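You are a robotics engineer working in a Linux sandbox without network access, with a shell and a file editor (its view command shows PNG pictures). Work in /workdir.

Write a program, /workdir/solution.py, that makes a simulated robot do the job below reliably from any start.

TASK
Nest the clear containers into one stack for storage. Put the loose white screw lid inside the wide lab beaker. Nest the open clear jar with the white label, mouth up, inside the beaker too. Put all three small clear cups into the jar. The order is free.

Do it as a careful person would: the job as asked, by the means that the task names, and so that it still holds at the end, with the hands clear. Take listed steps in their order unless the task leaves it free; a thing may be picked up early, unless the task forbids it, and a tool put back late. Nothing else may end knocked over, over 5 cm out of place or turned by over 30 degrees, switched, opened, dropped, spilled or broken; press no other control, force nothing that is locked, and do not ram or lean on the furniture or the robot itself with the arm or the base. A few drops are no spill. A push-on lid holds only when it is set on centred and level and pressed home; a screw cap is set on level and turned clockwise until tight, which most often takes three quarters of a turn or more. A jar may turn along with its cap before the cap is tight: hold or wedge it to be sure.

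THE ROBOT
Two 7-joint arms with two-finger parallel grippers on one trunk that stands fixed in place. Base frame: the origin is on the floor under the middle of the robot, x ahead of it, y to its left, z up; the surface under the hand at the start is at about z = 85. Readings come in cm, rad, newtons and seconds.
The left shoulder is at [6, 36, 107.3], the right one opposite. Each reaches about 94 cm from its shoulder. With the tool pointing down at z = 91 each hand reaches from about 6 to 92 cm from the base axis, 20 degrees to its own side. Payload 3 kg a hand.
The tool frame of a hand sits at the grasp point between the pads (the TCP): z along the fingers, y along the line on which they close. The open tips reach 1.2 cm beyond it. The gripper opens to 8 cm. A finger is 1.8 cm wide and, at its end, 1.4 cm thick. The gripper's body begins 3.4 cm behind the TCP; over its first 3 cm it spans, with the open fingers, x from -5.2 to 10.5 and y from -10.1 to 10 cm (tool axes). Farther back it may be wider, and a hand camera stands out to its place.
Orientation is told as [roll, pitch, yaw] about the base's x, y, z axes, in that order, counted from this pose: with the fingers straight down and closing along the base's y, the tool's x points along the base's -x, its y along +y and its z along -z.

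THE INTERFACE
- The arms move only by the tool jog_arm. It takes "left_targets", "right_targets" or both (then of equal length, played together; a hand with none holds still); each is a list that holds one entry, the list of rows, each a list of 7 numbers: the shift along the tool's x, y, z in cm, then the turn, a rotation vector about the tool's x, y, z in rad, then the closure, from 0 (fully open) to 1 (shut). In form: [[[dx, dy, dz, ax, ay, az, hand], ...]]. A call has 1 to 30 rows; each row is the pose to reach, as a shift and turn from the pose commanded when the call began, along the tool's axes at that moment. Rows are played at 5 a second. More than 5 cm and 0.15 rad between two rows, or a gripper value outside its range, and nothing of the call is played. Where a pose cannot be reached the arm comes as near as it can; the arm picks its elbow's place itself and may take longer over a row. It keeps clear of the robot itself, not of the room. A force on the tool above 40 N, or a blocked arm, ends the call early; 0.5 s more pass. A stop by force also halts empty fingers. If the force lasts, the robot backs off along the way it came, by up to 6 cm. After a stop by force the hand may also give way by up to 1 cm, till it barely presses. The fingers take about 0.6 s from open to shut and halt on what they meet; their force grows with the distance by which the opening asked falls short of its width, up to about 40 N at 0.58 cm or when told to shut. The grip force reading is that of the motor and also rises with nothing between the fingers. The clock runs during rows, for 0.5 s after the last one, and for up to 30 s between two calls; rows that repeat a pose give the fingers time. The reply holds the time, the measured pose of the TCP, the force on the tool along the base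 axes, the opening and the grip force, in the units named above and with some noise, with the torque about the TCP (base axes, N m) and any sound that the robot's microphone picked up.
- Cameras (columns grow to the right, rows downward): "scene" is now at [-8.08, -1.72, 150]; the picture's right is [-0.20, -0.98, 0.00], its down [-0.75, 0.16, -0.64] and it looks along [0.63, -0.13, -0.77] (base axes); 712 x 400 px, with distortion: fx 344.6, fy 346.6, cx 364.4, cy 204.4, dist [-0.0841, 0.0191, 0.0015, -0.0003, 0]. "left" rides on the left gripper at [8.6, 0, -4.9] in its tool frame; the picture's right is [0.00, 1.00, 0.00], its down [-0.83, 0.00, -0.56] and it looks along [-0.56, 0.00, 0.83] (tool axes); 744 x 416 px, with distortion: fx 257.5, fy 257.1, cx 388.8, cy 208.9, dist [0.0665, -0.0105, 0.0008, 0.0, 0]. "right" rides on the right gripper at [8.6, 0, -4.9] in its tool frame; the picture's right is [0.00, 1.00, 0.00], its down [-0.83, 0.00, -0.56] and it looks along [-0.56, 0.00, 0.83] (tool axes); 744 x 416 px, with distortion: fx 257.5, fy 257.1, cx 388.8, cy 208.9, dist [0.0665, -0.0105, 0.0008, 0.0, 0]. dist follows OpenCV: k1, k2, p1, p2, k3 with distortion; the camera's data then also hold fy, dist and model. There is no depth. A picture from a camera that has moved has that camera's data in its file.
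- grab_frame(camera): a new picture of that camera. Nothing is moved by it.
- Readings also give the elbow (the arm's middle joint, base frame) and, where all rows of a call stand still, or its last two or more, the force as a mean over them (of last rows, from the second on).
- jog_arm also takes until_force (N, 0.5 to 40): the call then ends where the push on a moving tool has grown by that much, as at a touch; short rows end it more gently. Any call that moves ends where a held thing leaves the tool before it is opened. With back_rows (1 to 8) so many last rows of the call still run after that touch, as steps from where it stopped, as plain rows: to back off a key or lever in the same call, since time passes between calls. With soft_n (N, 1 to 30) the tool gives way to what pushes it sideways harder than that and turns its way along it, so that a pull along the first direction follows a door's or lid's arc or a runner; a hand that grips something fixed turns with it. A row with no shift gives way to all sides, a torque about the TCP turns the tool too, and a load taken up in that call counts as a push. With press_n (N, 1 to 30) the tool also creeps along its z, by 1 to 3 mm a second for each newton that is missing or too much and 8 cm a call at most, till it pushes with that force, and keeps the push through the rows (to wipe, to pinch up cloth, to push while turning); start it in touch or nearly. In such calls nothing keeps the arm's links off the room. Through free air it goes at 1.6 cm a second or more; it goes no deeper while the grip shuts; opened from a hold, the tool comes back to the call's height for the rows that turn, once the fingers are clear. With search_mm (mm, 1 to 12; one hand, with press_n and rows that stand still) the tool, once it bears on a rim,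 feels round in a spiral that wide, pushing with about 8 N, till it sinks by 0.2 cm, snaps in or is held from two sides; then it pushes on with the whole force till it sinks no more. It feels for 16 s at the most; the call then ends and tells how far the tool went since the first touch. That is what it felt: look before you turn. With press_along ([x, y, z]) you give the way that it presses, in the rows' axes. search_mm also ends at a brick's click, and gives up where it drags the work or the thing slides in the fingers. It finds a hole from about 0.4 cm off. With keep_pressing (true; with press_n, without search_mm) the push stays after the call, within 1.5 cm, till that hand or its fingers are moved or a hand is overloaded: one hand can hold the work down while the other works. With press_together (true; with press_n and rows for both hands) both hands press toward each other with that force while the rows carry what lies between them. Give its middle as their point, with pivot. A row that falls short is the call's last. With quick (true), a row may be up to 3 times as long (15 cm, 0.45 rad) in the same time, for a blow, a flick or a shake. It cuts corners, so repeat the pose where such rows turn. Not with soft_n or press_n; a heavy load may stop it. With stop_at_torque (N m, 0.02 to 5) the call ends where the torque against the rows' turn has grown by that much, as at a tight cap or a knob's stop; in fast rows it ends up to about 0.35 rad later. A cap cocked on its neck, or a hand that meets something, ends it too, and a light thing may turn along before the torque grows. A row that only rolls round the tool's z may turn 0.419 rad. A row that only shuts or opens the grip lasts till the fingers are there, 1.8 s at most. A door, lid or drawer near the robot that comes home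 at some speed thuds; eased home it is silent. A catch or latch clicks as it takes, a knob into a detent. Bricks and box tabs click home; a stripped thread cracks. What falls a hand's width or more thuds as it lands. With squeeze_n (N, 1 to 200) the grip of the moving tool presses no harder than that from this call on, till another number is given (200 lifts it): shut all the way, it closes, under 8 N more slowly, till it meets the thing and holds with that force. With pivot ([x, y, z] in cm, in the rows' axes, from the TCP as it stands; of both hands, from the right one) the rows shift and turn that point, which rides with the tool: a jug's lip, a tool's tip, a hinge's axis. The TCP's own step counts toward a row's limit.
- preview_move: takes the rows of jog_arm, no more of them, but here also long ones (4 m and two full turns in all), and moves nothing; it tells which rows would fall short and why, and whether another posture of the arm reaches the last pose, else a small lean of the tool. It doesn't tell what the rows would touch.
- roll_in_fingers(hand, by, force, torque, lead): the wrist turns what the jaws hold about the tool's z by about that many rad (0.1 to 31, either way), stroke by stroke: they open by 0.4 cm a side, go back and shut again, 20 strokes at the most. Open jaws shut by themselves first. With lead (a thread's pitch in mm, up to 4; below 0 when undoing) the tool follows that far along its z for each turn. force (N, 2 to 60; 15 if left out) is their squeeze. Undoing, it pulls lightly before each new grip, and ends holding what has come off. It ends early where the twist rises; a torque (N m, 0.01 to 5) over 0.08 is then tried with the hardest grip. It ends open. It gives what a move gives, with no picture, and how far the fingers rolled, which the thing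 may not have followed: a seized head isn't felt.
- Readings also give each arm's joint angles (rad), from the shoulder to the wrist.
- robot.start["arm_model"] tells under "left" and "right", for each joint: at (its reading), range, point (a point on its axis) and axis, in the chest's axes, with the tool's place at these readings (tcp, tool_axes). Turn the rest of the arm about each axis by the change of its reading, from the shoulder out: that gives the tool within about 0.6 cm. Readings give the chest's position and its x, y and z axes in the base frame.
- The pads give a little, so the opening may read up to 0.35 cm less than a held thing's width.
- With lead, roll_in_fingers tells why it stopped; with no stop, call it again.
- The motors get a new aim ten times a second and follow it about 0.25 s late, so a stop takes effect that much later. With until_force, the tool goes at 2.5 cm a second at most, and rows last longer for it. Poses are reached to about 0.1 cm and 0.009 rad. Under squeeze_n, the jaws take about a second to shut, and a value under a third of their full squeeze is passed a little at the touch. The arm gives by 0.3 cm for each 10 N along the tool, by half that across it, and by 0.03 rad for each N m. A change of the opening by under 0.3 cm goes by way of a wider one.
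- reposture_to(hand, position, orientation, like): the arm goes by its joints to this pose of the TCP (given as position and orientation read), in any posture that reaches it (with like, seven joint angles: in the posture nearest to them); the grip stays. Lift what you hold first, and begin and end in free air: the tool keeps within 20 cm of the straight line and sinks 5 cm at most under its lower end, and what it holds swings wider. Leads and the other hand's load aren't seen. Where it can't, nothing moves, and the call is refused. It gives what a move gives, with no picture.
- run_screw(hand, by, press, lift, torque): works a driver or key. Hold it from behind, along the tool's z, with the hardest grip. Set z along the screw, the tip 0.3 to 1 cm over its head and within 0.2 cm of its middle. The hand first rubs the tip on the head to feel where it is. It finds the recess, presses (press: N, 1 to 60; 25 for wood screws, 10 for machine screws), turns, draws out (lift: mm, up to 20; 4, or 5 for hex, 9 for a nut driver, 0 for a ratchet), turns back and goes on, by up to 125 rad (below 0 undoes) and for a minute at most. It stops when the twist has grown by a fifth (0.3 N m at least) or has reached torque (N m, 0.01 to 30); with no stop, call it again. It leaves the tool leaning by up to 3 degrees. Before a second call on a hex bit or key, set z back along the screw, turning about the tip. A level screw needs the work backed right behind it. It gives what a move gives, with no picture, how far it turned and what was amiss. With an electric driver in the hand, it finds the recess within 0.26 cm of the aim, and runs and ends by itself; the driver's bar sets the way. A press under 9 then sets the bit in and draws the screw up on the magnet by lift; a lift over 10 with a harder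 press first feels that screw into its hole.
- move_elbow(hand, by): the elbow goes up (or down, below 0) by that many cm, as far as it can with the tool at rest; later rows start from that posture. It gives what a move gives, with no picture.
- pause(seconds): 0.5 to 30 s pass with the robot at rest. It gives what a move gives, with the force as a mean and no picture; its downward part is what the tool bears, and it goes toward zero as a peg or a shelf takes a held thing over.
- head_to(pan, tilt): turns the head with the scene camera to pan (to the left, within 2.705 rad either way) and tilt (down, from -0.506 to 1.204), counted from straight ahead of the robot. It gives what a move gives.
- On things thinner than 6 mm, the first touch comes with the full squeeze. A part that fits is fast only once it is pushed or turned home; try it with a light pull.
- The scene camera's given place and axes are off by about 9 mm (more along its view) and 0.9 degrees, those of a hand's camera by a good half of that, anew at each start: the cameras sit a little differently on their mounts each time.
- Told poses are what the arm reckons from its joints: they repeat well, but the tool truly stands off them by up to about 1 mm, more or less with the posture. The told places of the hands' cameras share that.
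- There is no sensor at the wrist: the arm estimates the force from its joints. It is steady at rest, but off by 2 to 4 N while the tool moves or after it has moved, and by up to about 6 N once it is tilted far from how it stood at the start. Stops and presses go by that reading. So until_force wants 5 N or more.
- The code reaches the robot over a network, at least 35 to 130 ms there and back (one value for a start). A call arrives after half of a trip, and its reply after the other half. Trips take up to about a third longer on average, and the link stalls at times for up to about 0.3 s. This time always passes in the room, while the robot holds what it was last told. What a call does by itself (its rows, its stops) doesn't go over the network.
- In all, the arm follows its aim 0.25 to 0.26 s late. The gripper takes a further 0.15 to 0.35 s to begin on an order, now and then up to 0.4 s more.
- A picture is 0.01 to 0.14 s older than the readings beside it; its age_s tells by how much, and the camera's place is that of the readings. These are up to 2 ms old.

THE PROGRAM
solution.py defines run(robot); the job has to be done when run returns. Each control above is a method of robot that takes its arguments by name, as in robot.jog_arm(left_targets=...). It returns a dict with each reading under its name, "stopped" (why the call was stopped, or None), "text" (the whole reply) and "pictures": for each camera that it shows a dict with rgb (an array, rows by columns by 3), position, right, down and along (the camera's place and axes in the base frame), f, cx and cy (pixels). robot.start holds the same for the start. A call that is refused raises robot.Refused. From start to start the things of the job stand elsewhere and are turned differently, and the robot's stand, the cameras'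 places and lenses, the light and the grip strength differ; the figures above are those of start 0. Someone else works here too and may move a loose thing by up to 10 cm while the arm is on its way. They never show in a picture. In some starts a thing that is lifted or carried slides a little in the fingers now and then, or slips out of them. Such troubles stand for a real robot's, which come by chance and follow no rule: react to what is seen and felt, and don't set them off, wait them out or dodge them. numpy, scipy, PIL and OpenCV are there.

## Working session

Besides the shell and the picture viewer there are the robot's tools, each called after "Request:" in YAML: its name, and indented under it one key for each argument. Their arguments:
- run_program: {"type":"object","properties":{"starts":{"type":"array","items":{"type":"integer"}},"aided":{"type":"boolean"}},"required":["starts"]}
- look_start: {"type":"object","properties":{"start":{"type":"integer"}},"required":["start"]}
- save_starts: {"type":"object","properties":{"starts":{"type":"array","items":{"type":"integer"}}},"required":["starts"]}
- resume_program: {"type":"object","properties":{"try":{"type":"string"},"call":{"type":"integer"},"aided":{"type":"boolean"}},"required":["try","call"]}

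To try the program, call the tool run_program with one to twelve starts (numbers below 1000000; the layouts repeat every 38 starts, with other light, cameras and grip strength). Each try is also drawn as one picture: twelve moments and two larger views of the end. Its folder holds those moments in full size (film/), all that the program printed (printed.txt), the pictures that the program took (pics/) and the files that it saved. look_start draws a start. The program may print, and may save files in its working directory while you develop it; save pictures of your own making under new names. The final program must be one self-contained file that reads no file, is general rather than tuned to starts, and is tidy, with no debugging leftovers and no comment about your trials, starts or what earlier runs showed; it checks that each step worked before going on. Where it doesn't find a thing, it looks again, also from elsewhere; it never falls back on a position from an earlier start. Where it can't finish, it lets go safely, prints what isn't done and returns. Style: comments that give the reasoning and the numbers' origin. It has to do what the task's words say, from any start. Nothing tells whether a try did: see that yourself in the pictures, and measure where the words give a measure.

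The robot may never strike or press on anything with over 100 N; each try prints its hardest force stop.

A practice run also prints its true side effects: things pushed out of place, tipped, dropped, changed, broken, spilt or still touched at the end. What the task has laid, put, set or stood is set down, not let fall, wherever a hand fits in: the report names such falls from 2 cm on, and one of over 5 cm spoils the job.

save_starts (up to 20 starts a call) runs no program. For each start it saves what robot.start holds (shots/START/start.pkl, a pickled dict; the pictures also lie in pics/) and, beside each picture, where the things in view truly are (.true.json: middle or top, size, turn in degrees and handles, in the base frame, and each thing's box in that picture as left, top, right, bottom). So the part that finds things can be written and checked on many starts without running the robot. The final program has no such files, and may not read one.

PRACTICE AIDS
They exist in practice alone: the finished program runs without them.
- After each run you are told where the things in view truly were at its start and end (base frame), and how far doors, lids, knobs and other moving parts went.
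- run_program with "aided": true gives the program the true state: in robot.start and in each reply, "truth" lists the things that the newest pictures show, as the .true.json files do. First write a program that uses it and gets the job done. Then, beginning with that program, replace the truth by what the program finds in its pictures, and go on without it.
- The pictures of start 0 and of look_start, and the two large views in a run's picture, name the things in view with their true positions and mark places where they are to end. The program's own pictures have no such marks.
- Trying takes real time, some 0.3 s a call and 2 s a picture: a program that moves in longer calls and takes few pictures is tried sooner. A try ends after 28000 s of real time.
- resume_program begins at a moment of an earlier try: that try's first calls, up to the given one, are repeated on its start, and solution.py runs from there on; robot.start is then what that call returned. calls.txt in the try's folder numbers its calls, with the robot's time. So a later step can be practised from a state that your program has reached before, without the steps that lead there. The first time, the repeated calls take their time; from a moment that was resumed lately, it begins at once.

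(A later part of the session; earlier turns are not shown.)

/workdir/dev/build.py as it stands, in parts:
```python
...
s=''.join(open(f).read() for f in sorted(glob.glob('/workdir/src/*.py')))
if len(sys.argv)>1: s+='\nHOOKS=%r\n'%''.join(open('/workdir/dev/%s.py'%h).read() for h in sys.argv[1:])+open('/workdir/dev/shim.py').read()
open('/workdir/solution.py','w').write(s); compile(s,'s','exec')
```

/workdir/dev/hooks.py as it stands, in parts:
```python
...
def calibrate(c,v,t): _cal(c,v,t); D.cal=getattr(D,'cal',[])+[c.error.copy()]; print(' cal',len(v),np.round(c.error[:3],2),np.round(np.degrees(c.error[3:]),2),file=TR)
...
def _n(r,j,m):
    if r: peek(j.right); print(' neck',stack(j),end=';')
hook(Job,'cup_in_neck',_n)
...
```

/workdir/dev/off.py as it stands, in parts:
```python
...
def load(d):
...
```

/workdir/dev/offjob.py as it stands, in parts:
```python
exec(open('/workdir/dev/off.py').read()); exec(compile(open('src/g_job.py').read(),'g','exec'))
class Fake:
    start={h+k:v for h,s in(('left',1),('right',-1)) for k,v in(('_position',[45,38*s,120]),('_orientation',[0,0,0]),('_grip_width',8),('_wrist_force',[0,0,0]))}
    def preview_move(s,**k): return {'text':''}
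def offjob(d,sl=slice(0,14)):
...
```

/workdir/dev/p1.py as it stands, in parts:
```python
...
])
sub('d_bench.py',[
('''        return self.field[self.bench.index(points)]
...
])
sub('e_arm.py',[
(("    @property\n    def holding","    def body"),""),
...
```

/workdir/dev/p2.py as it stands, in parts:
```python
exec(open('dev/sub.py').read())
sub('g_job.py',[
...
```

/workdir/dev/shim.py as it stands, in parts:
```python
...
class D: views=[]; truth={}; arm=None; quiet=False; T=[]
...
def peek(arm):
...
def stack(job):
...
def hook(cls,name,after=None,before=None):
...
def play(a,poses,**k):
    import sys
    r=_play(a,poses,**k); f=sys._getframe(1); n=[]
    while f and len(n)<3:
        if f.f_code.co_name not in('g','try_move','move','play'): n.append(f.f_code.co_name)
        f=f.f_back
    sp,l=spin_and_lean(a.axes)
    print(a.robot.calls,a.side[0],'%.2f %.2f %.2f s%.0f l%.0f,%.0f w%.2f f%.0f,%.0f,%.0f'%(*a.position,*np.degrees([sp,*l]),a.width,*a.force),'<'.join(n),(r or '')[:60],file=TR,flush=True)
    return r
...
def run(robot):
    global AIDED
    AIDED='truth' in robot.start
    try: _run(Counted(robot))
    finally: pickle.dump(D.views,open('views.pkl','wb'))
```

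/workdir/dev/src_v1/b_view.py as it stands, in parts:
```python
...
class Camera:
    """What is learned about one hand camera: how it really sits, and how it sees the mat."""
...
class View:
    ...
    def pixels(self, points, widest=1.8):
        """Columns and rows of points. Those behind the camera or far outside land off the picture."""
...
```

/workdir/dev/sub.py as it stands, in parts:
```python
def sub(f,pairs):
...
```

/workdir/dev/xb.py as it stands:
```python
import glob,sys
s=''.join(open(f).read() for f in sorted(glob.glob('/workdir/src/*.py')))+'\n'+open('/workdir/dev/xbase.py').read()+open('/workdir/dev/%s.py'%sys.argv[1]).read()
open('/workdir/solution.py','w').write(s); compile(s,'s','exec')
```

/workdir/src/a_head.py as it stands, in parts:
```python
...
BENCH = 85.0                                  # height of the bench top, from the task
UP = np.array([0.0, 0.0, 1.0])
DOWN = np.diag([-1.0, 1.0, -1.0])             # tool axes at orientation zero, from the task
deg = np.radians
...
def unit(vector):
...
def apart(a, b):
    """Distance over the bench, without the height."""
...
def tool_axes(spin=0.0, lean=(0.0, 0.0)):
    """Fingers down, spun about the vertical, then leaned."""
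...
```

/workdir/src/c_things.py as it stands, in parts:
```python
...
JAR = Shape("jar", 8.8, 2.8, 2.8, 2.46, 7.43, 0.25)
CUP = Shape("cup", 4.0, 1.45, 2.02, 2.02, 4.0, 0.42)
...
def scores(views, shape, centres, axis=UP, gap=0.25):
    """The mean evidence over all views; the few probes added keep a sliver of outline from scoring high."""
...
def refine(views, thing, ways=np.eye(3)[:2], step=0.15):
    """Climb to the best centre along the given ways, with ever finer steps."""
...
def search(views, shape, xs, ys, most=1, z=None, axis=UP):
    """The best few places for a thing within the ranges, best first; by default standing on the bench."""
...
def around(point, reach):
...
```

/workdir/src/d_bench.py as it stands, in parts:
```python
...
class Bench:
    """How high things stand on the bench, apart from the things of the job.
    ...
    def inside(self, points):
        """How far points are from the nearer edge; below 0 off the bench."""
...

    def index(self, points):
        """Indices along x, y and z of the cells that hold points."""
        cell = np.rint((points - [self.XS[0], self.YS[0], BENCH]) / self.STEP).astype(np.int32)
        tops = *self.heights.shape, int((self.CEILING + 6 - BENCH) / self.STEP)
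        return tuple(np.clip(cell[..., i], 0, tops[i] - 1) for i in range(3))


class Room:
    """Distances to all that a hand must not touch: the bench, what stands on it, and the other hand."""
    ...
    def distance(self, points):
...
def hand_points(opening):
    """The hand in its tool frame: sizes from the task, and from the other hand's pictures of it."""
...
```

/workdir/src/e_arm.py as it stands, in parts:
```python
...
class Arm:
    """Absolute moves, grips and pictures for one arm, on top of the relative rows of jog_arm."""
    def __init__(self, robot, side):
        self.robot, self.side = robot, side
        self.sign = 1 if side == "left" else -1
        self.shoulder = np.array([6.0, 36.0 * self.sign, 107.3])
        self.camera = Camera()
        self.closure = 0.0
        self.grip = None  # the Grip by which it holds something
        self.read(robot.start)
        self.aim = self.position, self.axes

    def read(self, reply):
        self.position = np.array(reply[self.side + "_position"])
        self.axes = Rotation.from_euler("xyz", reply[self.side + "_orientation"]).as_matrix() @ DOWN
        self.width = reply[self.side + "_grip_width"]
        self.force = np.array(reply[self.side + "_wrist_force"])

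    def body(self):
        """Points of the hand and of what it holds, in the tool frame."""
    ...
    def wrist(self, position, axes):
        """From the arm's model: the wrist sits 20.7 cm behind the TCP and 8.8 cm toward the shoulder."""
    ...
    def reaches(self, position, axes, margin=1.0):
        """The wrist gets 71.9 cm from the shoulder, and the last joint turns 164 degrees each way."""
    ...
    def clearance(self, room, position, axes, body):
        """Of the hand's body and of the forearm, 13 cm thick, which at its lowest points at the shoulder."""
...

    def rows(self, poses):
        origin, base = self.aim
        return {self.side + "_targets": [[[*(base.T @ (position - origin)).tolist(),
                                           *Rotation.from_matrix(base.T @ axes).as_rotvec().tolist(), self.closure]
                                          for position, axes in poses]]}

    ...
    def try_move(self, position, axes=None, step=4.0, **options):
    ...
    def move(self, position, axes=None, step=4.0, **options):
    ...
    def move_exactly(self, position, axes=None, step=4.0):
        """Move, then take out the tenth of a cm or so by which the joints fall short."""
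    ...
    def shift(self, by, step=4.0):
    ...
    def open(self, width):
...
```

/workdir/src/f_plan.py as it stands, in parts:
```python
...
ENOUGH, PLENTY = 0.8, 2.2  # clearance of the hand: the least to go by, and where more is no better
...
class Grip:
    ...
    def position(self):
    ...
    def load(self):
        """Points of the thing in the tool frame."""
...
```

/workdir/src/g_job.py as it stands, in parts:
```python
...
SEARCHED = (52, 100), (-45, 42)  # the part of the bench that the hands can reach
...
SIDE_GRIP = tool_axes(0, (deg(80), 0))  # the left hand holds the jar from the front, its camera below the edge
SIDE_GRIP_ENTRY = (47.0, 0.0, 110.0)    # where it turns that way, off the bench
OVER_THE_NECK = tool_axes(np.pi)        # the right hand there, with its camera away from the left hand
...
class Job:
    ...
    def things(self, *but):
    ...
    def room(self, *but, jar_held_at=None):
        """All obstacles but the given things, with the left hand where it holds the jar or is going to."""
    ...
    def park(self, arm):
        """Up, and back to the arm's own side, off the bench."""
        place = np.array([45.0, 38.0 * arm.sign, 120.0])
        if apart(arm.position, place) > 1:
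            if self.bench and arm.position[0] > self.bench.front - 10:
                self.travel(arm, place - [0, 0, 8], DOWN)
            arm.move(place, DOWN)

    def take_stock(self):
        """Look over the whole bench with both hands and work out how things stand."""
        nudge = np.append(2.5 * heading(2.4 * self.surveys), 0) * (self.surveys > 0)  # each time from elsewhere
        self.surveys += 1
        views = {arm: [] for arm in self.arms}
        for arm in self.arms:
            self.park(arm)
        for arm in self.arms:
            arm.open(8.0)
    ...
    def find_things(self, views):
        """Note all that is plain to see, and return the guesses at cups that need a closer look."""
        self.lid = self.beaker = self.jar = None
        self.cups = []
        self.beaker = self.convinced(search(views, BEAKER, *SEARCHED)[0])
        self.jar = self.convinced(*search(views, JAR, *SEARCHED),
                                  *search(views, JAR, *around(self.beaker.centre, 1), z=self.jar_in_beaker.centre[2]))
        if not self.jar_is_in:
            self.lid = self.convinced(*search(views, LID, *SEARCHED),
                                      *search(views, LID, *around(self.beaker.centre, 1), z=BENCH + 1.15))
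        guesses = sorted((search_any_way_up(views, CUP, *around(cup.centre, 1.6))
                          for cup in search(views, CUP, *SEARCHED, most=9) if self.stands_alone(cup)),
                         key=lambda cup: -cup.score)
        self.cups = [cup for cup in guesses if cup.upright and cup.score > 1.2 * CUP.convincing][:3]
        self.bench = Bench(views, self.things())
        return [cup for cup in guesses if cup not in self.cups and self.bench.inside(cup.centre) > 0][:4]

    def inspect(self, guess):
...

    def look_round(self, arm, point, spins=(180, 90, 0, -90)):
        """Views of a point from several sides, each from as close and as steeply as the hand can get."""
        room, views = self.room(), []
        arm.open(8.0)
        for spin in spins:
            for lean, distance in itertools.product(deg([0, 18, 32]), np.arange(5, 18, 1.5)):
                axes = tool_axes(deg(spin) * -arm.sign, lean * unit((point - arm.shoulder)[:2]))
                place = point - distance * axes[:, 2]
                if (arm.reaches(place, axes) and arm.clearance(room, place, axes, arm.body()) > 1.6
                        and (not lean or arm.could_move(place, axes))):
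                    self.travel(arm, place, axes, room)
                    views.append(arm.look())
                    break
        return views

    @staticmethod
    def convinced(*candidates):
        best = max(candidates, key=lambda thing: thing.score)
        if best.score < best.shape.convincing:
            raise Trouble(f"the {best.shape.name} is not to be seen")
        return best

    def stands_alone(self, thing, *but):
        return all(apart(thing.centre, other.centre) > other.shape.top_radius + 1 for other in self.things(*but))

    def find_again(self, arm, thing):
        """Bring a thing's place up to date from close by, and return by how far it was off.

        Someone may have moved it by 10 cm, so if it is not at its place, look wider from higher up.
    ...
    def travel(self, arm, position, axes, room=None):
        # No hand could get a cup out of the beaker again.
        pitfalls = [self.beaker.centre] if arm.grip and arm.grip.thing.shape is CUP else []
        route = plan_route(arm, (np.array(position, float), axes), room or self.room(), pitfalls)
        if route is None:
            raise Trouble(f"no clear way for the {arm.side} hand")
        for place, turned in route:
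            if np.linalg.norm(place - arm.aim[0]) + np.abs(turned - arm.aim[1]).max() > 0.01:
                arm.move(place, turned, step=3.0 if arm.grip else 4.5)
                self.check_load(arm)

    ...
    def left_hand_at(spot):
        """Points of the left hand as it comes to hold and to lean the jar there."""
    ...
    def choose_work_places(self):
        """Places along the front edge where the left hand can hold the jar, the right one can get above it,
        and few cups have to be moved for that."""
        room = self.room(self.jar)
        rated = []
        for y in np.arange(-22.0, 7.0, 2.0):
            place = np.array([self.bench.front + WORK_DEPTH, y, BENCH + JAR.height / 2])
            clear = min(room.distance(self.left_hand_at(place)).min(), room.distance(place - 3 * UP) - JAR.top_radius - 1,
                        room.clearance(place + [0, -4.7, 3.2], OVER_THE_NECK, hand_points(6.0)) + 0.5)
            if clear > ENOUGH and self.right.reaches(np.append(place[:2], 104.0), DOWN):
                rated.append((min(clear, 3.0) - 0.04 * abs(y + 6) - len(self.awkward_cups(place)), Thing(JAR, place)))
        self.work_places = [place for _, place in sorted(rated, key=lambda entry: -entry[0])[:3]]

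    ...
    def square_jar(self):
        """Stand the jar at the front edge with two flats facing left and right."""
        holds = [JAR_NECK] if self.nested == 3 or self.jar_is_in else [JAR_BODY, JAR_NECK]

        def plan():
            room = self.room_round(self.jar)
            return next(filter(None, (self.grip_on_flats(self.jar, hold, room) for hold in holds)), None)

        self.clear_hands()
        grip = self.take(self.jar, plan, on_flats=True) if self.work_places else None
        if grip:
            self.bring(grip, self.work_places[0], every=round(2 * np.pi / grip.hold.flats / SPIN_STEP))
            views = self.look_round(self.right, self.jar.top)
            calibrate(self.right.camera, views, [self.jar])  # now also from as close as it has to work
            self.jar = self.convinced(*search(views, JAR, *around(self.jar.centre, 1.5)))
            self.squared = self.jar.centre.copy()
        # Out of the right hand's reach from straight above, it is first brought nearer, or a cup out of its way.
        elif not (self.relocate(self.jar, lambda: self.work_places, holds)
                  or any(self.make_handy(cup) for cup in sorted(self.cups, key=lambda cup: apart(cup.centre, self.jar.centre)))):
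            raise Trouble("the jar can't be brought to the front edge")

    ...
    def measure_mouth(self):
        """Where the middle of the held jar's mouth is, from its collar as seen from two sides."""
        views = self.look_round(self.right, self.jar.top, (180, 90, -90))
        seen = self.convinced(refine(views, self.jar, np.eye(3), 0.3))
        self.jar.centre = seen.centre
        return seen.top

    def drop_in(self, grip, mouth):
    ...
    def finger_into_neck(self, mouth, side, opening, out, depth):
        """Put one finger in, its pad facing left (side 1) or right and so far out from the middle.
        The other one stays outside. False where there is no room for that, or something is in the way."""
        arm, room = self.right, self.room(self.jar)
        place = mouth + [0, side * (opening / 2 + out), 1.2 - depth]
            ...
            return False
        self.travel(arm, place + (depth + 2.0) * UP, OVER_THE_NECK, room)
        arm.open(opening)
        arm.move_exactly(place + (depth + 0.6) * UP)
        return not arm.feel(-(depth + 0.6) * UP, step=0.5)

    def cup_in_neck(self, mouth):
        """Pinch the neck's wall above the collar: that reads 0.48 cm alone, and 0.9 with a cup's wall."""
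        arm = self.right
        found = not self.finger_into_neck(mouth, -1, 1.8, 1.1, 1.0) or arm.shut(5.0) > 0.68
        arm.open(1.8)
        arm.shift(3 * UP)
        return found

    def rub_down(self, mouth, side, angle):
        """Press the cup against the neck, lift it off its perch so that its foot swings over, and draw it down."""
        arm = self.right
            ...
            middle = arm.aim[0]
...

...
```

```bash
cd /workdir && ls runs/070_start26 runs/070_start26/film | head -30; cat dev/kin.py | cut -c1-200 | head -50; python3 - <<'E'
import pickle,glob
s=pickle.load(open(sorted(glob.glob('/workdir/shots/*/start.pkl'))[0],'rb'))
for h in('left','right'):
    print(h,[ (j['range']) for j in s['arm_model'][h]['joints']] if 'joints' in s['arm_model'][h] else s['arm_model'][h].keys())
print([k for k in s if 'left' in k])
E
```

```text
runs/070_start26:
calls.txt
film
film.png
pics
printed.txt
solution.py
trace.txt
views.pkl

runs/070_start26/film:
00_0s.png
01_38s.png
02_105s.png
03_135s.png
04_212s.png
05_298s.png
06_419s.png
07_576s.png
08_791s.png
09_929s.png
10_1088s.png
11_1246s.png
import numpy as np
from scipy.spatial.transform import Rotation as Rot
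def rod(a,t):
    K=np.array([[0,-a[2],a[1]],[a[2],0,-a[0]],[-a[1],a[0],0]])
    return np.eye(3)+np.sin(t)*K+(1-np.cos(t))*K@K
class Arm:
    def __init__(s,start,h):
        m=start['arm_model'][h]; C=np.array(start['chest axes']).T; o=np.array(start['chest position'])
        s.at=np.array(m['at']); s.lo,s.hi=np.array(m['range']).T
        s.pt=np.array(m['point'])@C.T+o; ax=np.array(m['axis'])@C.T; s.ax=ax/np.linalg.norm(ax,axis=1)[:,None]
        s.tcp=C@m['tcp']+o; s.R=Rot.from_matrix(C@np.array(m['tool_axes']).T).as_matrix()
    def fk(s,q):
        R=np.eye(3); t=np.zeros(3); P=[]; A=[]
        for i in range(7):
            P.append(R@s.pt[i]+t); A.append(R@s.ax[i])
            Q=rod(s.ax[i],q[i]-s.at[i]); t=t+R@(s.pt[i]-Q@s.pt[i]); R=R@Q
        return R@s.tcp+t,R@s.R,np.array(P),np.array(A)
    def ik(s,p,R,q,margin=.08,it=60):
        q=np.array(q,float); lo,hi=s.lo+margin,s.hi-margin
        for k in range(it):
            t,Q,P,A=s.fk(q); e=np.r_[(p-t)/30,Rot.from_matrix(R@Q.T).as_rotvec()]
            if np.abs(e).max()<1e-3: return q
            J=np.vstack([np.cross(A,t-P).T/30,A.T])
            for r in range(2):
                d=J.T@np.linalg.solve(J@J.T+1e-3*np.eye(6),e)
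                hit=((q<=lo)&(d<0))|((q>=hi)&(d>0))
                if not hit.any(): break
                J[:,hit]=0
            q=np.clip(q+d*min(1,.4/np.abs(d).max()),lo,hi)
        return None
left dict_keys(['at', 'range', 'point', 'axis', 'slides', 'tcp', 'tool_axes'])
right dict_keys(['at', 'range', 'point', 'axis', 'slides', 'tcp', 'tool_axes'])
['left_position', 'left_orientation', 'left_wrist_force', 'left_moment', 'left_grip_width', 'left_gripper_force', 'left_joint angles', 'left_elbow']
```

View /workdir/runs/070_start26/film.png

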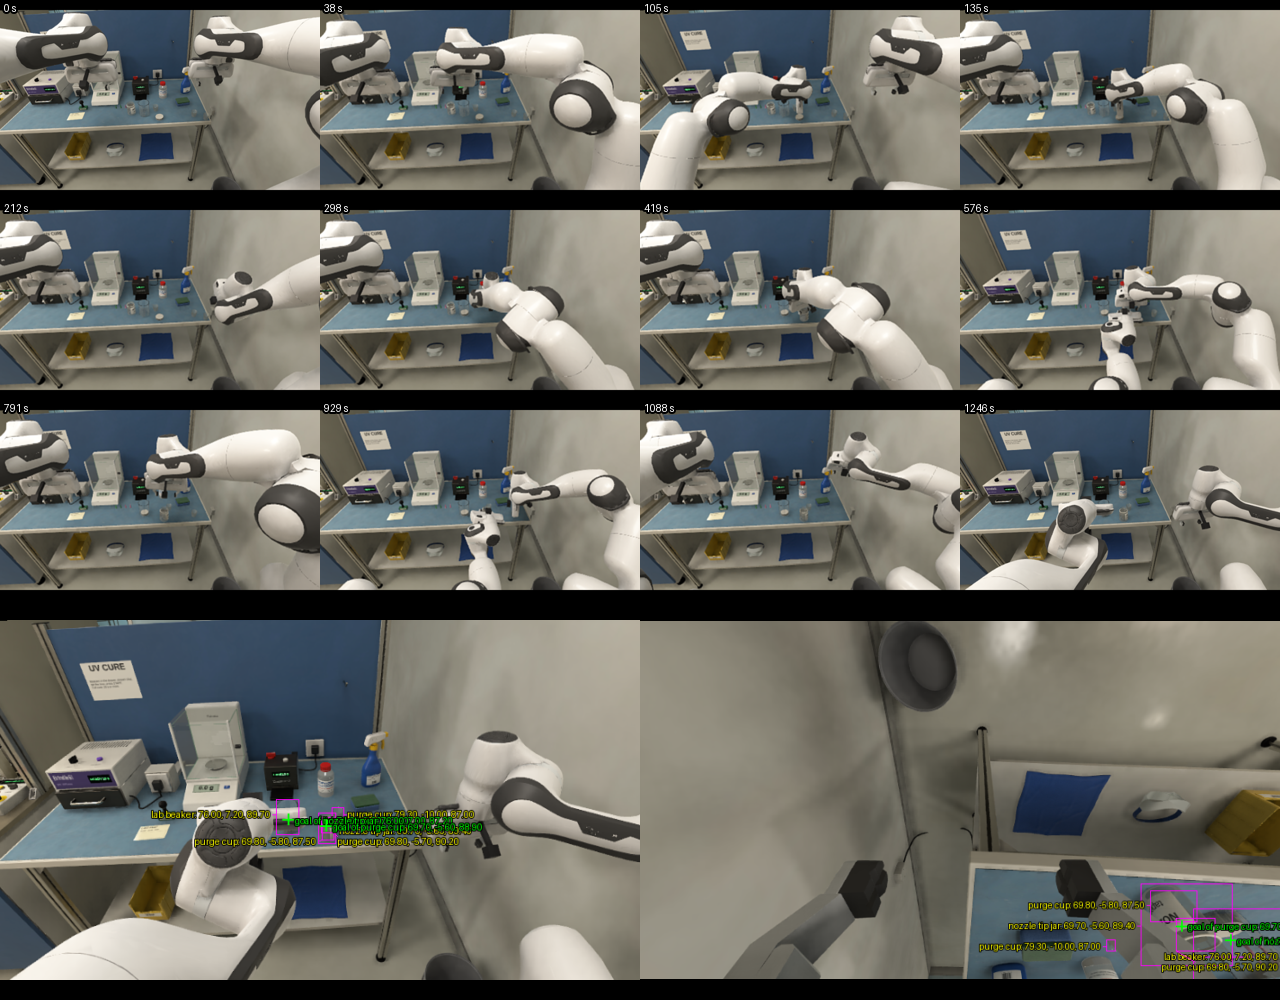

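```bash
cd /workdir && cat > dev/y11.py <<'E'
def run(robot):
    L,R=Arm(robot,'left'),Arm(robot,'right')
    def show(a,tag,r=None):
        r=r or robot.pause(seconds=0.5); e=np.array(r[a.side+'_elbow']); n=unit(a.wrist(a.position,a.axes)-a.shoulder); s=unit(np.cross(UP,n)); u=np.cross(n,s)
        print(tag,'sw%.0f'%np.degrees(np.arctan2((e-a.shoulder)@s,(e-a.shoulder)@u)),e.round().astype(int),np.round(r[a.side+'_joint angles'],1).tolist())
    print(np.round(robot.start['arm_model']['left']['range'],2).tolist())
    for a in (L,R): a.move([45,38*a.sign,120],DOWN); show(a,'park')
    for k in range(2):
        R.move([60,-8,106],tool_axes(deg(90))); R.move([60,-8,106],tool_axes(deg(180))); show(R,'180')
        for _ in range(4): R.shift(-3*UP); R.shift(3*UP)
        show(R,'180b'); R.move([65,-25,106],tool_axes(deg(0))); show(R,'0')
    R.move([60,-8,106],tool_axes(deg(180))); r=robot.move_elbow(hand='right',by=20.); R.read(r); show(R,'up',r); print(r['text'][:200], np.round(R.position-R.aim[0],2))
    R.shift(2*UP); show(R,'after'); print(np.round(R.position-R.aim[0],2))
    R.move([45,-38,120],DOWN); show(R,'park')
    for k in range(2):
        L.move(SIDE_GRIP_ENTRY,SIDE_GRIP); show(L,'entry'); L.move([49,-6,92.5]); show(L,'low'); L.move(SIDE_GRIP_ENTRY); L.move([45,38,120],DOWN); show(L,'park')
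    r=robot.reposture_to(hand='left',position=[45,38,120],orientation=[0,0,0],like=[0,0,0,2.1,0,1.0,0]); L.read(r); show(L,'re',r); print(r['text'][:200])
E
python3 dev/xb.py y11
```

```text
(no output)
```

Request:
resume_program:
  try: "057_start19"
  call: 1
  aided: true

```text
start 19: the program ran to its end; ended at 90 s after 53 calls; force stops 0; side effects: none; picture: runs/071_start19/film.png
truly, at the start (base frame, cm): lid middle [61.0, -8.0, 85.7], turned -90.0 degrees; lab beaker middle [59.7, 13.4, 89.7], turned 7.0 degrees; nozzle tip jar middle [64.0, 3.2, 89.4], turned 157.0 degrees; purge cup middle [67.5, -7.4, 87.0], turned 6.0 degrees; purge cup middle [64.9, -25.1, 87.0], turned 107.0 degrees; purge cup middle [58.8, -26.1, 87.0], turned 69.0 degrees; nozzle tip middle [74.0, 19.5, 86.5], turned -90.0 degrees; nozzle tip middle [74.0, 16.0, 86.5], turned -90.0 degrees; nozzle tip middle [74.0, 23.0, 86.5], turned -90.0 degrees; nozzle tip middle [74.0, 12.5, 86.5], turned -90.0 degrees; sponge middle [76.0, -26.0, 86.6]; lid middle [86.0, -12.0, 97.3], turned -90.0 degrees; lab balance tare button middle [84.4, 26.0, 91.1], slid to -0.0 (shut 0.0, open 0.2); degreaser spray bottle trigger middle [93.0, -34.9, 103.0], turned to -0.0 degrees (shut 0.0, open 20.0)
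truly, at the end (base frame, cm): lid middle [61.0, -8.0, 85.7], turned -90.0 degrees; lab beaker middle [59.7, 13.4, 89.7], turned 7.0 degrees; nozzle tip jar middle [64.0, 3.2, 89.4], turned 157.0 degrees; purge cup middle [67.5, -7.4, 87.0], turned 6.0 degrees; purge cup middle [64.9, -25.1, 87.0], turned 107.0 degrees; purge cup middle [58.8, -26.1, 87.0], turned 69.0 degrees; lot card middle [67.0, 50.0, 85.0], turned -86.0 degrees; pre-inked stamp middle [74.5, 47.0, 88.7], turned -85.0 degrees
truly, parts that move: lab balance tare button slides from 0 (shut) to 2 (open) mm: -0 at the start, -0 to -0 on the way, -0 at the end; degreaser spray bottle trigger turns from 0 (shut) to 20 (open) degrees: -0 at the start, -0 to -0 on the way, -0 at the end; white print button slides from 0 (shut) to 4 (open) mm: -0 at the start, -0 to -0 on the way, -0 at the end; printer power switch turns from 0 (shut) to 90 (open) degrees: 90 at the start, 90 to 90 on the way, 90 at the end
[[-2.86, 2.86], [-1.73, 1.73], [-2.86, 2.86], [0.1, 3.04], [-2.86, 2.86], [-0.58, 3.12], [-3.65, 2.08]]
park sw3 [ -3  37 139] [0.1, -0.5, -0.1, 2.3, -0.0, 1.4, -0.0]
park sw-2 [ -3 -36 139] [-0.0, -0.5, -0.0, 2.3, -0.0, 1.4, -0.0]
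180 sw-4 [ 19 -31 137] [0.2, 0.2, 0.3, 1.8, -0.1, 1.1, -2.6]
180b sw-4 [ 19 -31 137] [0.2, 0.2, 0.3, 1.8, -0.1, 1.1, -2.6]
0 sw0 [ 19 -34 137] [0.2, 0.2, -0.0, 1.9, 0.0, 1.1, 0.2]
180 sw-4 [ 19 -31 137] [0.2, 0.2, 0.3, 1.9, -0.1, 1.1, -2.6]
180b sw-4 [ 19 -31 137] [0.2, 0.2, 0.3, 1.9, -0.1, 1.1, -2.6]
0 sw0 [ 19 -33 137] [0.2, 0.2, -0.0, 1.9, 0.0, 1.1, 0.2]
up sw-4 [ 19 -31 137] [0.2, 0.2, 0.3, 1.8, -0.1, 1.1, -2.6]
clock: 53.4
left_position: [45.01, 38.02, 120.03]
left_orientation: [0.0, 0.0, 0.0]
left_wrist_force: [-1.1, 0.5, -1.0]
left_moment: [-0.02, -0.13, -0.02]
left_grip_width: 8.0
left_gripper_force: 0.1
 [0.05 0.04 0.01]
after sw-4 [ 19 -31 137] [0.2, 0.2, 0.3, 1.8, -0.1, 1.1, -2.6]
[0.06 0.01 0.  ]
park sw7 [ -3 -32 139] [-0.3, -0.5, 0.2, 2.3, 0.1, 1.4, -0.1]
entry sw-73 [-12  11 118] [-0.7, -1.3, 1.5, 2.6, -0.0, -0.1, 1.3]
low sw-88 [ -9   7 105] [-0.8, -1.6, 1.8, 2.4, 0.2, -0.1, 1.6]
park sw4 [ -3  38 139] [0.1, -0.5, -0.1, 2.3, -0.1, 1.4, 0.0]
entry sw-73 [-12  11 118] [-0.7, -1.3, 1.5, 2.6, -0.1, -0.1, 1.4]
low sw-88 [ -9   7 105] [-0.8, -1.6, 1.8, 2.4, 0.1, -0.1, 1.6]
park sw5 [ -3  38 139] [0.1, -0.5, -0.1, 2.3, -0.1, 1.4, 0.0]
re sw1 [ -3  36 139] [-0.0, -0.5, -0.0, 2.3, -0.0, 1.4, -0.0]
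clock: 89.9
left_position: [44.97, 37.98, 120.05]
left_orientation: [-0.004, -0.002, 0.002]
left_wrist_force: [-0.1, -0.3, -1.0]
left_moment: [0.08, -0.11, -0.07]
left_grip_width: 8.0
left_gripper_for
```

```bash
cd /workdir && cat > dev/t19.py <<'E'
import sys,time; exec(open('/workdir/dev/offjob.py').read())
for d in ('070_start8','070_start15','070_start1','070_start26','070_start6'):
    j,views=offjob('runs/'+d); S=views[:14]; B=Bench(S,[j.lid,j.jar,j.beaker])
    def h(c): m=apart(B.cells,c.centre)<1.0; return '%.0f/%.0f'%(np.median(B.heights[m])-85,B.heights[m].max()-85)
    G=[c for c in search(S,CUP,*SEARCHED,most=9) if j.stands_alone(c,*j.cups)]
    print(d,' '.join('(%.0f,%.0f)s%.0f h%s'%(*c.centre[:2],100*c.score,h(c)) for c in G))
    if d=='070_start8':
        V=pickle.load(open('runs/'+d+'/views.pkl','rb')); ims=[]
        for i,v in enumerate(views):
            p=V[i][3][0]; T=[t for t in v.truth if t['name']=='nozzle tip jar']; n=sum(t['name']=='purge cup' and apart(t['centre'],p)<2 for t in v.truth)
            if T and n==3 and apart(T[0]['centre'],p)<1 and len(ims)<9:
                c=np.array(T[0]['centre']); print('  ',i,p.round(1),round(float(scores([v],JAR,c[None])[0]),2),round(search([v],JAR,*around(c,1.5))[0].score,2),end=';')
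                u,w=(int(a[0]) for a in v.pixels(c[None]+3*UP)); ims.append(cv2.resize(cv2.copyMakeBorder(v.rgb,90,90,90,90,0)[w:w+180,u:u+180],(160,160)))
        cv2.imwrite('v/m.png',np.hstack(ims)[...,::-1]); print()
E
python3 dev/t19.py
```

```text
070_start8 (76,-12)s82 h6/6 (77,-1)s72 h6/7 (89,1)s67 h6/6 (89,35)s32 h37/37 (87,-18)s31 h4/4 (95,-1)s26 h37/37
   72 [69.5 -5.9 98.8] 0.56 0.56;   73 [ 69.6  -5.9 100.3] 0.19 0.22;   96 [69.4 -6.5 99. ] 0.23 0.25;   97 [ 69.4  -6.4 107. ] 0.41 0.4;   98 [69.6 -6.1 98.8] 0.36 0.38;   99 [69.6 -6.1 98.8] -0.0 0.13;   100 [69.6 -6.1 98.8] 0.25 0.25;   121 [69.6 -6.  99. ] 0.59 0.63;   122 [69.6 -6.1 98.8] 0.47 0.46;
070_start15 (89,-12)s82 h6/7 (86,2)s76 h6/7 (81,-33)s58 h9/12 (94,-7)s39 h37/37 (89,29)s29 h37/37 (87,-23)s28 h4/4 (89,41)s23 h15/37
070_start1 (89,4)s81 h6/6 (78,1)s70 h6/7 (89,-6)s64 h6/7 (95,-1)s31 h37/37 (89,34)s31 h37/37 (87,-18)s26 h4/4 (89,40)s23 h37/37
070_start26 (71,-27)s80 h6/7 (79,-1)s78 h6/7 (94,-7)s39 h37/37 (67,-34)s36 h37/37 (89,29)s33 h37/37 (87,-23)s28 h4/4
070_start6 (70,-13)s84 h6/6 (77,20)s81 h6/6 (94,-28)s63 h7/8 (94,-3)s36 h37/37 (89,34)s34 h37/37 (87,-18)s25 h4/4 (87,-13)s24 h4/4
```

View /workdir/v/m.png

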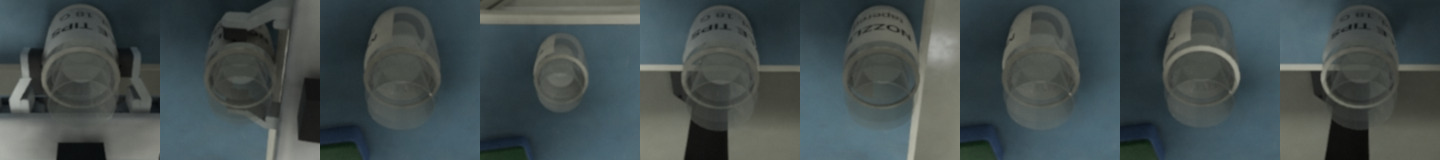

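```bash
cd /workdir && cat > dev/p3.py <<'E'
exec(open('dev/sub.py').read())
sub('e_arm.py',[
('''        self.force = np.array(reply[self.side + "_wrist_force"])
''','''        self.force = np.array(reply[self.side + "_wrist_force"])
        self.elbow = np.array(reply[self.side + "_elbow"])
'''),
('''    def rows(self''','''    def swivel(self):
        """The angle by which the elbow is swung out of the upright plane through shoulder and wrist."""
        along = unit(self.wrist(self.position, self.axes) - self.shoulder)
        aside = unit(np.cross(UP, along))
        return np.arctan2((self.elbow - self.shoulder) @ aside, (self.elbow - self.shoulder) @ np.cross(along, aside))

    def raise_elbow(self):
        """Near its limits the arm swings the elbow aside and leaves it there, short of reach and close to the wall."""
        if abs(self.swivel()) > deg(20):
            with contextlib.suppress(self.robot.Refused):
                self.read(self.robot.move_elbow(hand=self.side, by=30.0))

    def go_home(self):
        """From free air to the arm's place off the bench, and into the same posture each time."""
        self.try_move(self.home, DOWN)
        if abs(self.swivel()) > deg(8) or np.linalg.norm(self.position - self.home) > 1:
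            self.read(self.robot.reposture_to(hand=self.side, position=self.home.tolist(), orientation=[0.0, 0.0, 0.0],
                                              like=[0.0, -0.5, 0.0, 2.3, 0.0, 1.4, 0.0]))  # elbow up, no twists
            self.aim = self.home, DOWN

    def rows(self'''),
('''        self.camera = Camera()
''','''        self.home = np.array([45.0, 38.0 * self.sign, 120.0])
        self.camera = Camera()
'''),
])
sub('g_job.py',[
(("        place = np.array([45.0, 38.0","    def take_stock"),'''        if apart(arm.position, arm.home) > 1:
            if self.bench and arm.position[0] > self.bench.front - 10 and arm.position[2] < 110:
                self.travel(arm, arm.home - 8 * UP, DOWN)
            arm.go_home()

'''),
('''> 0.01:
                arm.move(place, turned''','''> 0.01:
                arm.raise_elbow()
                arm.move(place, turned'''),
('''        return [cup for cup in guesses if cup not in self.cups and self.bench.inside(cup.centre) > 0][:4]
''','''        # The foot of a bottle can pass for a cup, but it is tall. Near the edges no height can be told.
        return [cup for cup in guesses if cup not in self.cups and self.bench.inside(cup.centre) > 0
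                and (self.bench.inside(cup.centre) < 6 or self.bench.height(cup.centre) < BENCH + 14)][:4]
'''),
("spins=(180, 90, 0, -90)):","spins=(180, 90, 0, -90), nearest=5.0):"),("np.arange(5, 18, 1.5)):","np.arange(nearest, 18, 1.5)):"),
(("            views = self.look_round(self.right, self.jar.top)\n","            self.squared = self.jar.centre.copy()"),'''            views = self.look_round(self.right, self.jar.top) + self.look_round(self.right, self.jar.top, (0, 180), 12)
            calibrate(self.right.camera, views, [self.jar])  # now also from as close as it has to work
            self.jar = self.convinced(*search(views, JAR, *around(self.jar.centre, 1.5)))
'''),
(("        views = self.look_round(self.right, self.jar.top, (180, 90, -90))","        self.jar.centre = seen.centre"),'''        views = self.look_round(self.right, self.jar.top, (180, 90, -90))
        if refine(views, self.jar, np.eye(3), 0.3).score < 1.5 * JAR.convincing:  # the hand may be shading it
            views += self.look_round(self.right, self.jar.top, (180, 90, -90), 12)
        seen = self.convinced(refine(views, self.jar, np.eye(3), 0.3))
'''),
(("        The other one stays outside. False","        arm.open(opening)\n        arm.move_exactly(place + (depth"),'''        The other one stays outside. False if something is in the way."""
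        arm = self.right
        place = mouth + [0, side * (opening / 2 + out), 1.2 - depth]
        self.travel(arm, place + (depth + 2.5) * UP, OVER_THE_NECK)
'''),
('''        arm = self.right
        if self.finger_into_neck(mouth, side, 6.0, 0.7, 1.3):
''','''        arm = self.right
        if not self.room_to_rub(Room(self.bench, self.things(self.jar), np.empty((0, 3))), mouth, side):
            return
        if self.finger_into_neck(mouth, side, 6.0, 0.7, 1.3):
'''),
('''    def rub_down(''','''    @staticmethod
    def room_to_rub(room, mouth, side):
        """Whether the hand is clear at the end of a stroke."""
        return room.clearance(mouth + [0, side * 4.7, -1.3], OVER_THE_NECK, hand_points(6.0)) > 0.5

    def rub_down('''),
(("            clear = min(room.distance(self.left_hand_at(place))","                rated.append"),'''            mouth = place + JAR.height / 2 * UP
            clear = min(room.distance(self.left_hand_at(place)).min(), room.distance(place - 3 * UP) - JAR.top_radius - 1)
            if clear > ENOUGH and self.room_to_rub(room, mouth, -1) and self.right.reaches(mouth + 10 * UP, DOWN):
'''),
])
sub('d_bench.py',[('''    def index(self''','''    def height(self, point):
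        """The typical height within 1 cm of a point."""
        return np.median(self.heights[apart(self.cells, point) < 1.0])

    def index(self''')])
s=open('dev/shim.py').read()
s=s.replace("*a.force),'<'","*a.force),'e%.0f'%np.degrees(a.swivel()),'<'"); open('dev/shim.py','w').write(s)
s=open('dev/offjob.py').read().replace("('_grip_width',8)","('_grip_width',8),('_elbow',[0,36*s,139])"); open('dev/offjob.py','w').write(s)
s=open('dev/hooks.py').read().replace("if r: peek(j.right); print(' neck',stack(j),end=';')","if r: peek(j.right); print(' neck',*[x.split()[-3] for x in stack(j).split('|') if len(x.split())>3],end=';')")
s+='''
def _t2(j):
    D.n=getattr(D,'n',0)+1
    if D.n>MAXROUNDS: raise SystemError('rounds')
MAXROUNDS=5
hook(Job,'let_go',None,_t2)
'''
open('dev/hooks.py','w').write(s)
s=open('dev/shim.py').read().replace("    finally: pickle","    except SystemError as e: print('CUT',e)\n    finally: pickle"); open('dev/shim.py','w').write(s)
E
python3 dev/p3.py && python3 dev/build.py hooks
```

```text
(no output)
```

Request:
run_program:
  starts: [15,8,26]
  aided: true

```text
start 15: the program ran to its end; ended at 965 s after 612 calls; force stops 0; side effects: none; picture: runs/072_start15/film.png
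truly, at the start (base frame, cm): lid middle [71.0, -3.0, 85.7], turned -90.0 degrees; lab beaker middle [75.6, 10.7, 89.7], turned 45.0 degrees; nozzle tip jar middle [87.0, 9.0, 89.4], turned -90.0 degrees; purge cup middle [86.0, 2.2, 87.0], turned -144.0 degrees; purge cup middle [80.6, -32.7, 87.0], turned -17.0 degrees; purge cup middle [88.6, -11.8, 87.0], turned -15.0 degrees; nozzle tip middle [84.0, 24.5, 86.5], turned -90.0 degrees; nozzle tip middle [84.0, 28.0, 86.5], turned -90.0 degrees; nozzle tip middle [84.0, 21.0, 86.5], turned -90.0 degrees
truly, at the end (base frame, cm): lid middle [75.7, 10.7, 86.1], turned -96.0 degrees; lab beaker middle [75.6, 10.7, 89.7], turned 45.0 degrees; nozzle tip jar middle [75.7, 10.8, 91.3], turned -45.0 degrees; purge cup middle [75.7, 10.8, 94.7], turned 95.0 degrees; purge cup middle [75.8, 10.7, 89.3], turned -12.0 degrees; purge cup middle [75.8, 10.8, 92.0], turned -157.0 degrees
truly, parts that move: lab balance tare button slides from 0 (shut) to 2 (open) mm: -0 at the start, -0 to -0 on the way, -0 at the end; lab balance side door slides from 0 (shut) to 108 (open) mm: 0 at the start, 0 to 0 on the way, 0 at the end; white print button slides from 0 (shut) to 4 (open) mm: -0 at the start, -0 to -0 on the way, -0 at the end; printer power switch turns from 0 (shut) to 90 (open) degrees: 90 at the start, 90 to 90 on the way, 90 at the end; degreaser spray bottle trigger turns from 0 (shut) to 20 (open) degrees: -0 at the start, -0 to -0 on the way, -0 at the end
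stock l(71,-3)e+7+6+5s75 b(76,11)e+14+12+5s69 j(87,9)e+1+7+0s74 c(89,-12)e+20+4+0s81 c(86,2)e+15+6+0s75 c(81,-33)e+14+1+0s58
 103 lid l t0 ; again r c(84,-4)e+6+14+0 off9.6
 153 cup r t17 ; 187 jar l t27 ; 225 jar r t0 yaw-0; mouth j(70,-7)e+2+11-5; 309 cup r t0 yaw+3; seat 87.5; 382 cup r t0 yaw-0; seat 87.5 90.3; 440 cup l t27 ; 500 cup r t0 yaw+2; seat 87.4 90.1 92.6; 549 jar l t0 ;stock b(76,11)e+14+12+5s66 j(76,11)e+1+9+0s59
Done.

start 8: the program ran to its end; ended at 1465 s after 937 calls; force stops 0; side effects: none; picture: runs/072_start8/film.png
truly, at the start (base frame, cm): lid middle [71.0, 2.0, 85.7], turned -90.0 degrees; lab beaker middle [71.6, 20.3, 89.7], turned 161.0 degrees; nozzle tip jar middle [88.6, -6.3, 89.4], turned 90.0 degrees; purge cup middle [77.2, -0.8, 87.0], turned 10.0 degrees; purge cup middle [89.3, 1.5, 87.0], turned -74.0 degrees; purge cup middle [75.9, -11.7, 87.0], turned 82.0 degrees
truly, at the end (base frame, cm): lab beaker middle [71.6, 20.3, 89.7], turned 161.0 degrees; nozzle tip jar middle [71.5, 20.3, 91.3], turned 45.0 degrees; purge cup middle [71.6, 20.3, 89.3], turned -86.0 degrees; purge cup middle [71.6, 20.3, 92.0], turned -126.0 degrees; purge cup middle [71.6, 20.3, 94.7], turned -126.0 degrees
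truly, parts that move: lab balance tare button slides from 0 (shut) to 2 (open) mm: -0 at the start, -0 to -0 on the way, -0 at the end; lab balance side door slides from 0 (shut) to 108 (open) mm: 0 at the start, 0 to 0 on the way, 0 at the end; white print button slides from 0 (shut) to 4 (open) mm: -0 at the start, -0 to -0 on the way, -0 at the end; printer power switch turns from 0 (shut) to 90 (open) degrees: 90 at the start, 90 to 90 on the way, 90 at the end; degreaser spray bottle trigger turns from 0 (shut) to 20 (open) degrees: -0 at the start, -0 to -0 on the way, -0 at the end
stock l(71,2)e-12-5+5s74 b(71,20)e-27+2+5s70 j(88,-6)e-13-2+0s65 c(76,-12)e-5-6+0s82 c(77,-1)e-2-5+0s72 c(89,1)e-3-8+0s68
 105 lid l t0 ;Looking again: the left hand stopped: stopped in row 7 (left hand): the held thing left the tool; the commanded pose is now the measured one
stock l(71,8)e-14-3+5s77 b(71,20)e-29+2+5s68 j(88,-6)e-11-2+0s61 c(76,-12)e-5-12+0s82 c(83,-4)e-2-10+0s71 c(89,1)e+1-10+0s67
 176 lid l t0 ;Looking again: the lid is not to be seen
stock l(71,20)e-14-9+5s68 b(71,20)e-27+2+5s70 j(88,-6)e-13-2+0s67 c(76,-12)e-7-6+0s81 c(83,-4)e-6-10+0s70 c(89,1)e-4-8+0s68
 258 cup r t22 ; 287 jar r t33 ;Looking again: the jar slipped in the fingers
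stock l(71,20)e-16-8+5s67 b(71,20)e-29+2+5s69 j(89,-6)e-14-4+0s67 c(76,-12)e-5-8+0s83 c(72,-23)e+5-9+0s77 c(89,1)e-6-10+0s69
 365 jar r t33 ; 405 jar r t0 yaw+1; 484 cup r t0 yaw-2; seat 87.4; 555 cup r t0 ; 589 cup l t42 ; 656 cup r t0 yaw+0; mouth j(70,-4)e+3+11+0; neck 87.5 91.5; neck 87.6 91.2; neck 87.4 91.1; seat 87.5 90.2; 811 cup r t0 yaw+0; seat 87.4 90.1 92.7; 873 jar l t0 ;stock b(71,20)e-29-1+5s62 j(71,20)e-16-9+0s57
Done.

start 26: the program ran to its end; ended at 1007 s after 679 calls; force stops 0; side effects: none; picture: runs/072_start26/film.png
truly, at the start (base frame, cm): lid middle [71.0, -3.0, 85.7], turned -90.0 degrees; lab beaker middle [76.0, 7.2, 89.7], turned -90.0 degrees; nozzle tip jar middle [77.5, 16.1, 89.4], turned 32.0 degrees; purge cup middle [79.3, -0.7, 87.0], turned -59.0 degrees; purge cup middle [71.3, -26.3, 87.0], turned -57.0 degrees; purge cup middle [67.5, -33.5, 87.0], turned -13.0 degrees; sponge middle [86.0, -21.0, 86.6]
truly, at the end (base frame, cm): lid middle [75.9, 7.0, 86.1], turned -76.0 degrees; lab beaker middle [76.0, 7.1, 89.7], turned -90.0 degrees; nozzle tip jar middle [76.1, 7.0, 91.3], turned 15.0 degrees; purge cup middle [76.1, 7.0, 94.7], turned 92.0 degrees; purge cup middle [76.1, 7.0, 92.0], turned -128.0 degrees; purge cup middle [76.1, 6.9, 89.3], turned -20.0 degrees
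truly, parts that move: lab balance tare button slides from 0 (shut) to 2 (open) mm: -0 at the start, -0 to -0 on the way, -0 at the end; lab balance side door slides from 0 (shut) to 108 (open) mm: 0 at the start, 0 to 0 on the way, 0 at the end; white print button slides from 0 (shut) to 4 (open) mm: -0 at the start, -0 to -0 on the way, -0 at the end; printer power switch turns from 0 (shut) to 90 (open) degrees: 90 at the start, 90 to 90 on the way, 90 at the end; degreaser spray bottle trigger turns from 0 (shut) to 20 (open) degrees: -0 at the start, -0 to -0 on the way, -0 at the end
 insp(67,-34)s40 c(67,-34)e-2-3+0 s51 az1.0 h0 T0
stock l(71,-3)e-12-9+5s71 b(76,7)e-9-30+5s54 j(77,16)e-13-11+0s61 c(71,-27)e-10-23+0s81 c(79,-1)e-10-11+0s78 c(67,-34)e-2-3+0s51
 132 lid l t0 ; again l b(76,7)e-8-30+5 off0.0
 166 cup r t27 ; 197 jar l t-10 ; 237 jar r t0 yaw-1; mouth j(70,-7)e-4+8+13; 326 cup r t0 yaw+0; seat 87.4; mouth j(70,-7)e-6+6+11; 399 cup r t0 yaw-0; neck 87.4 91.2; seat 87.4 90.1; 495 cup r t0 yaw+0; seat 87.4 90.1 92.7; 547 jar l t0 ;Looking again: the left hand stopped: stopped in row 4 (left hand): the held thing left the tool; the commanded pose is now the measured one
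stock l(76,7)e-9-15+5s59 b(76,7)e-11-30+5s56 j(70,-4)e-14-6+0s52
 616 jar l t0 ;stock b(76,7)e-8-24+5s56 j(76,7)e-14-9+0s51
Done.
```

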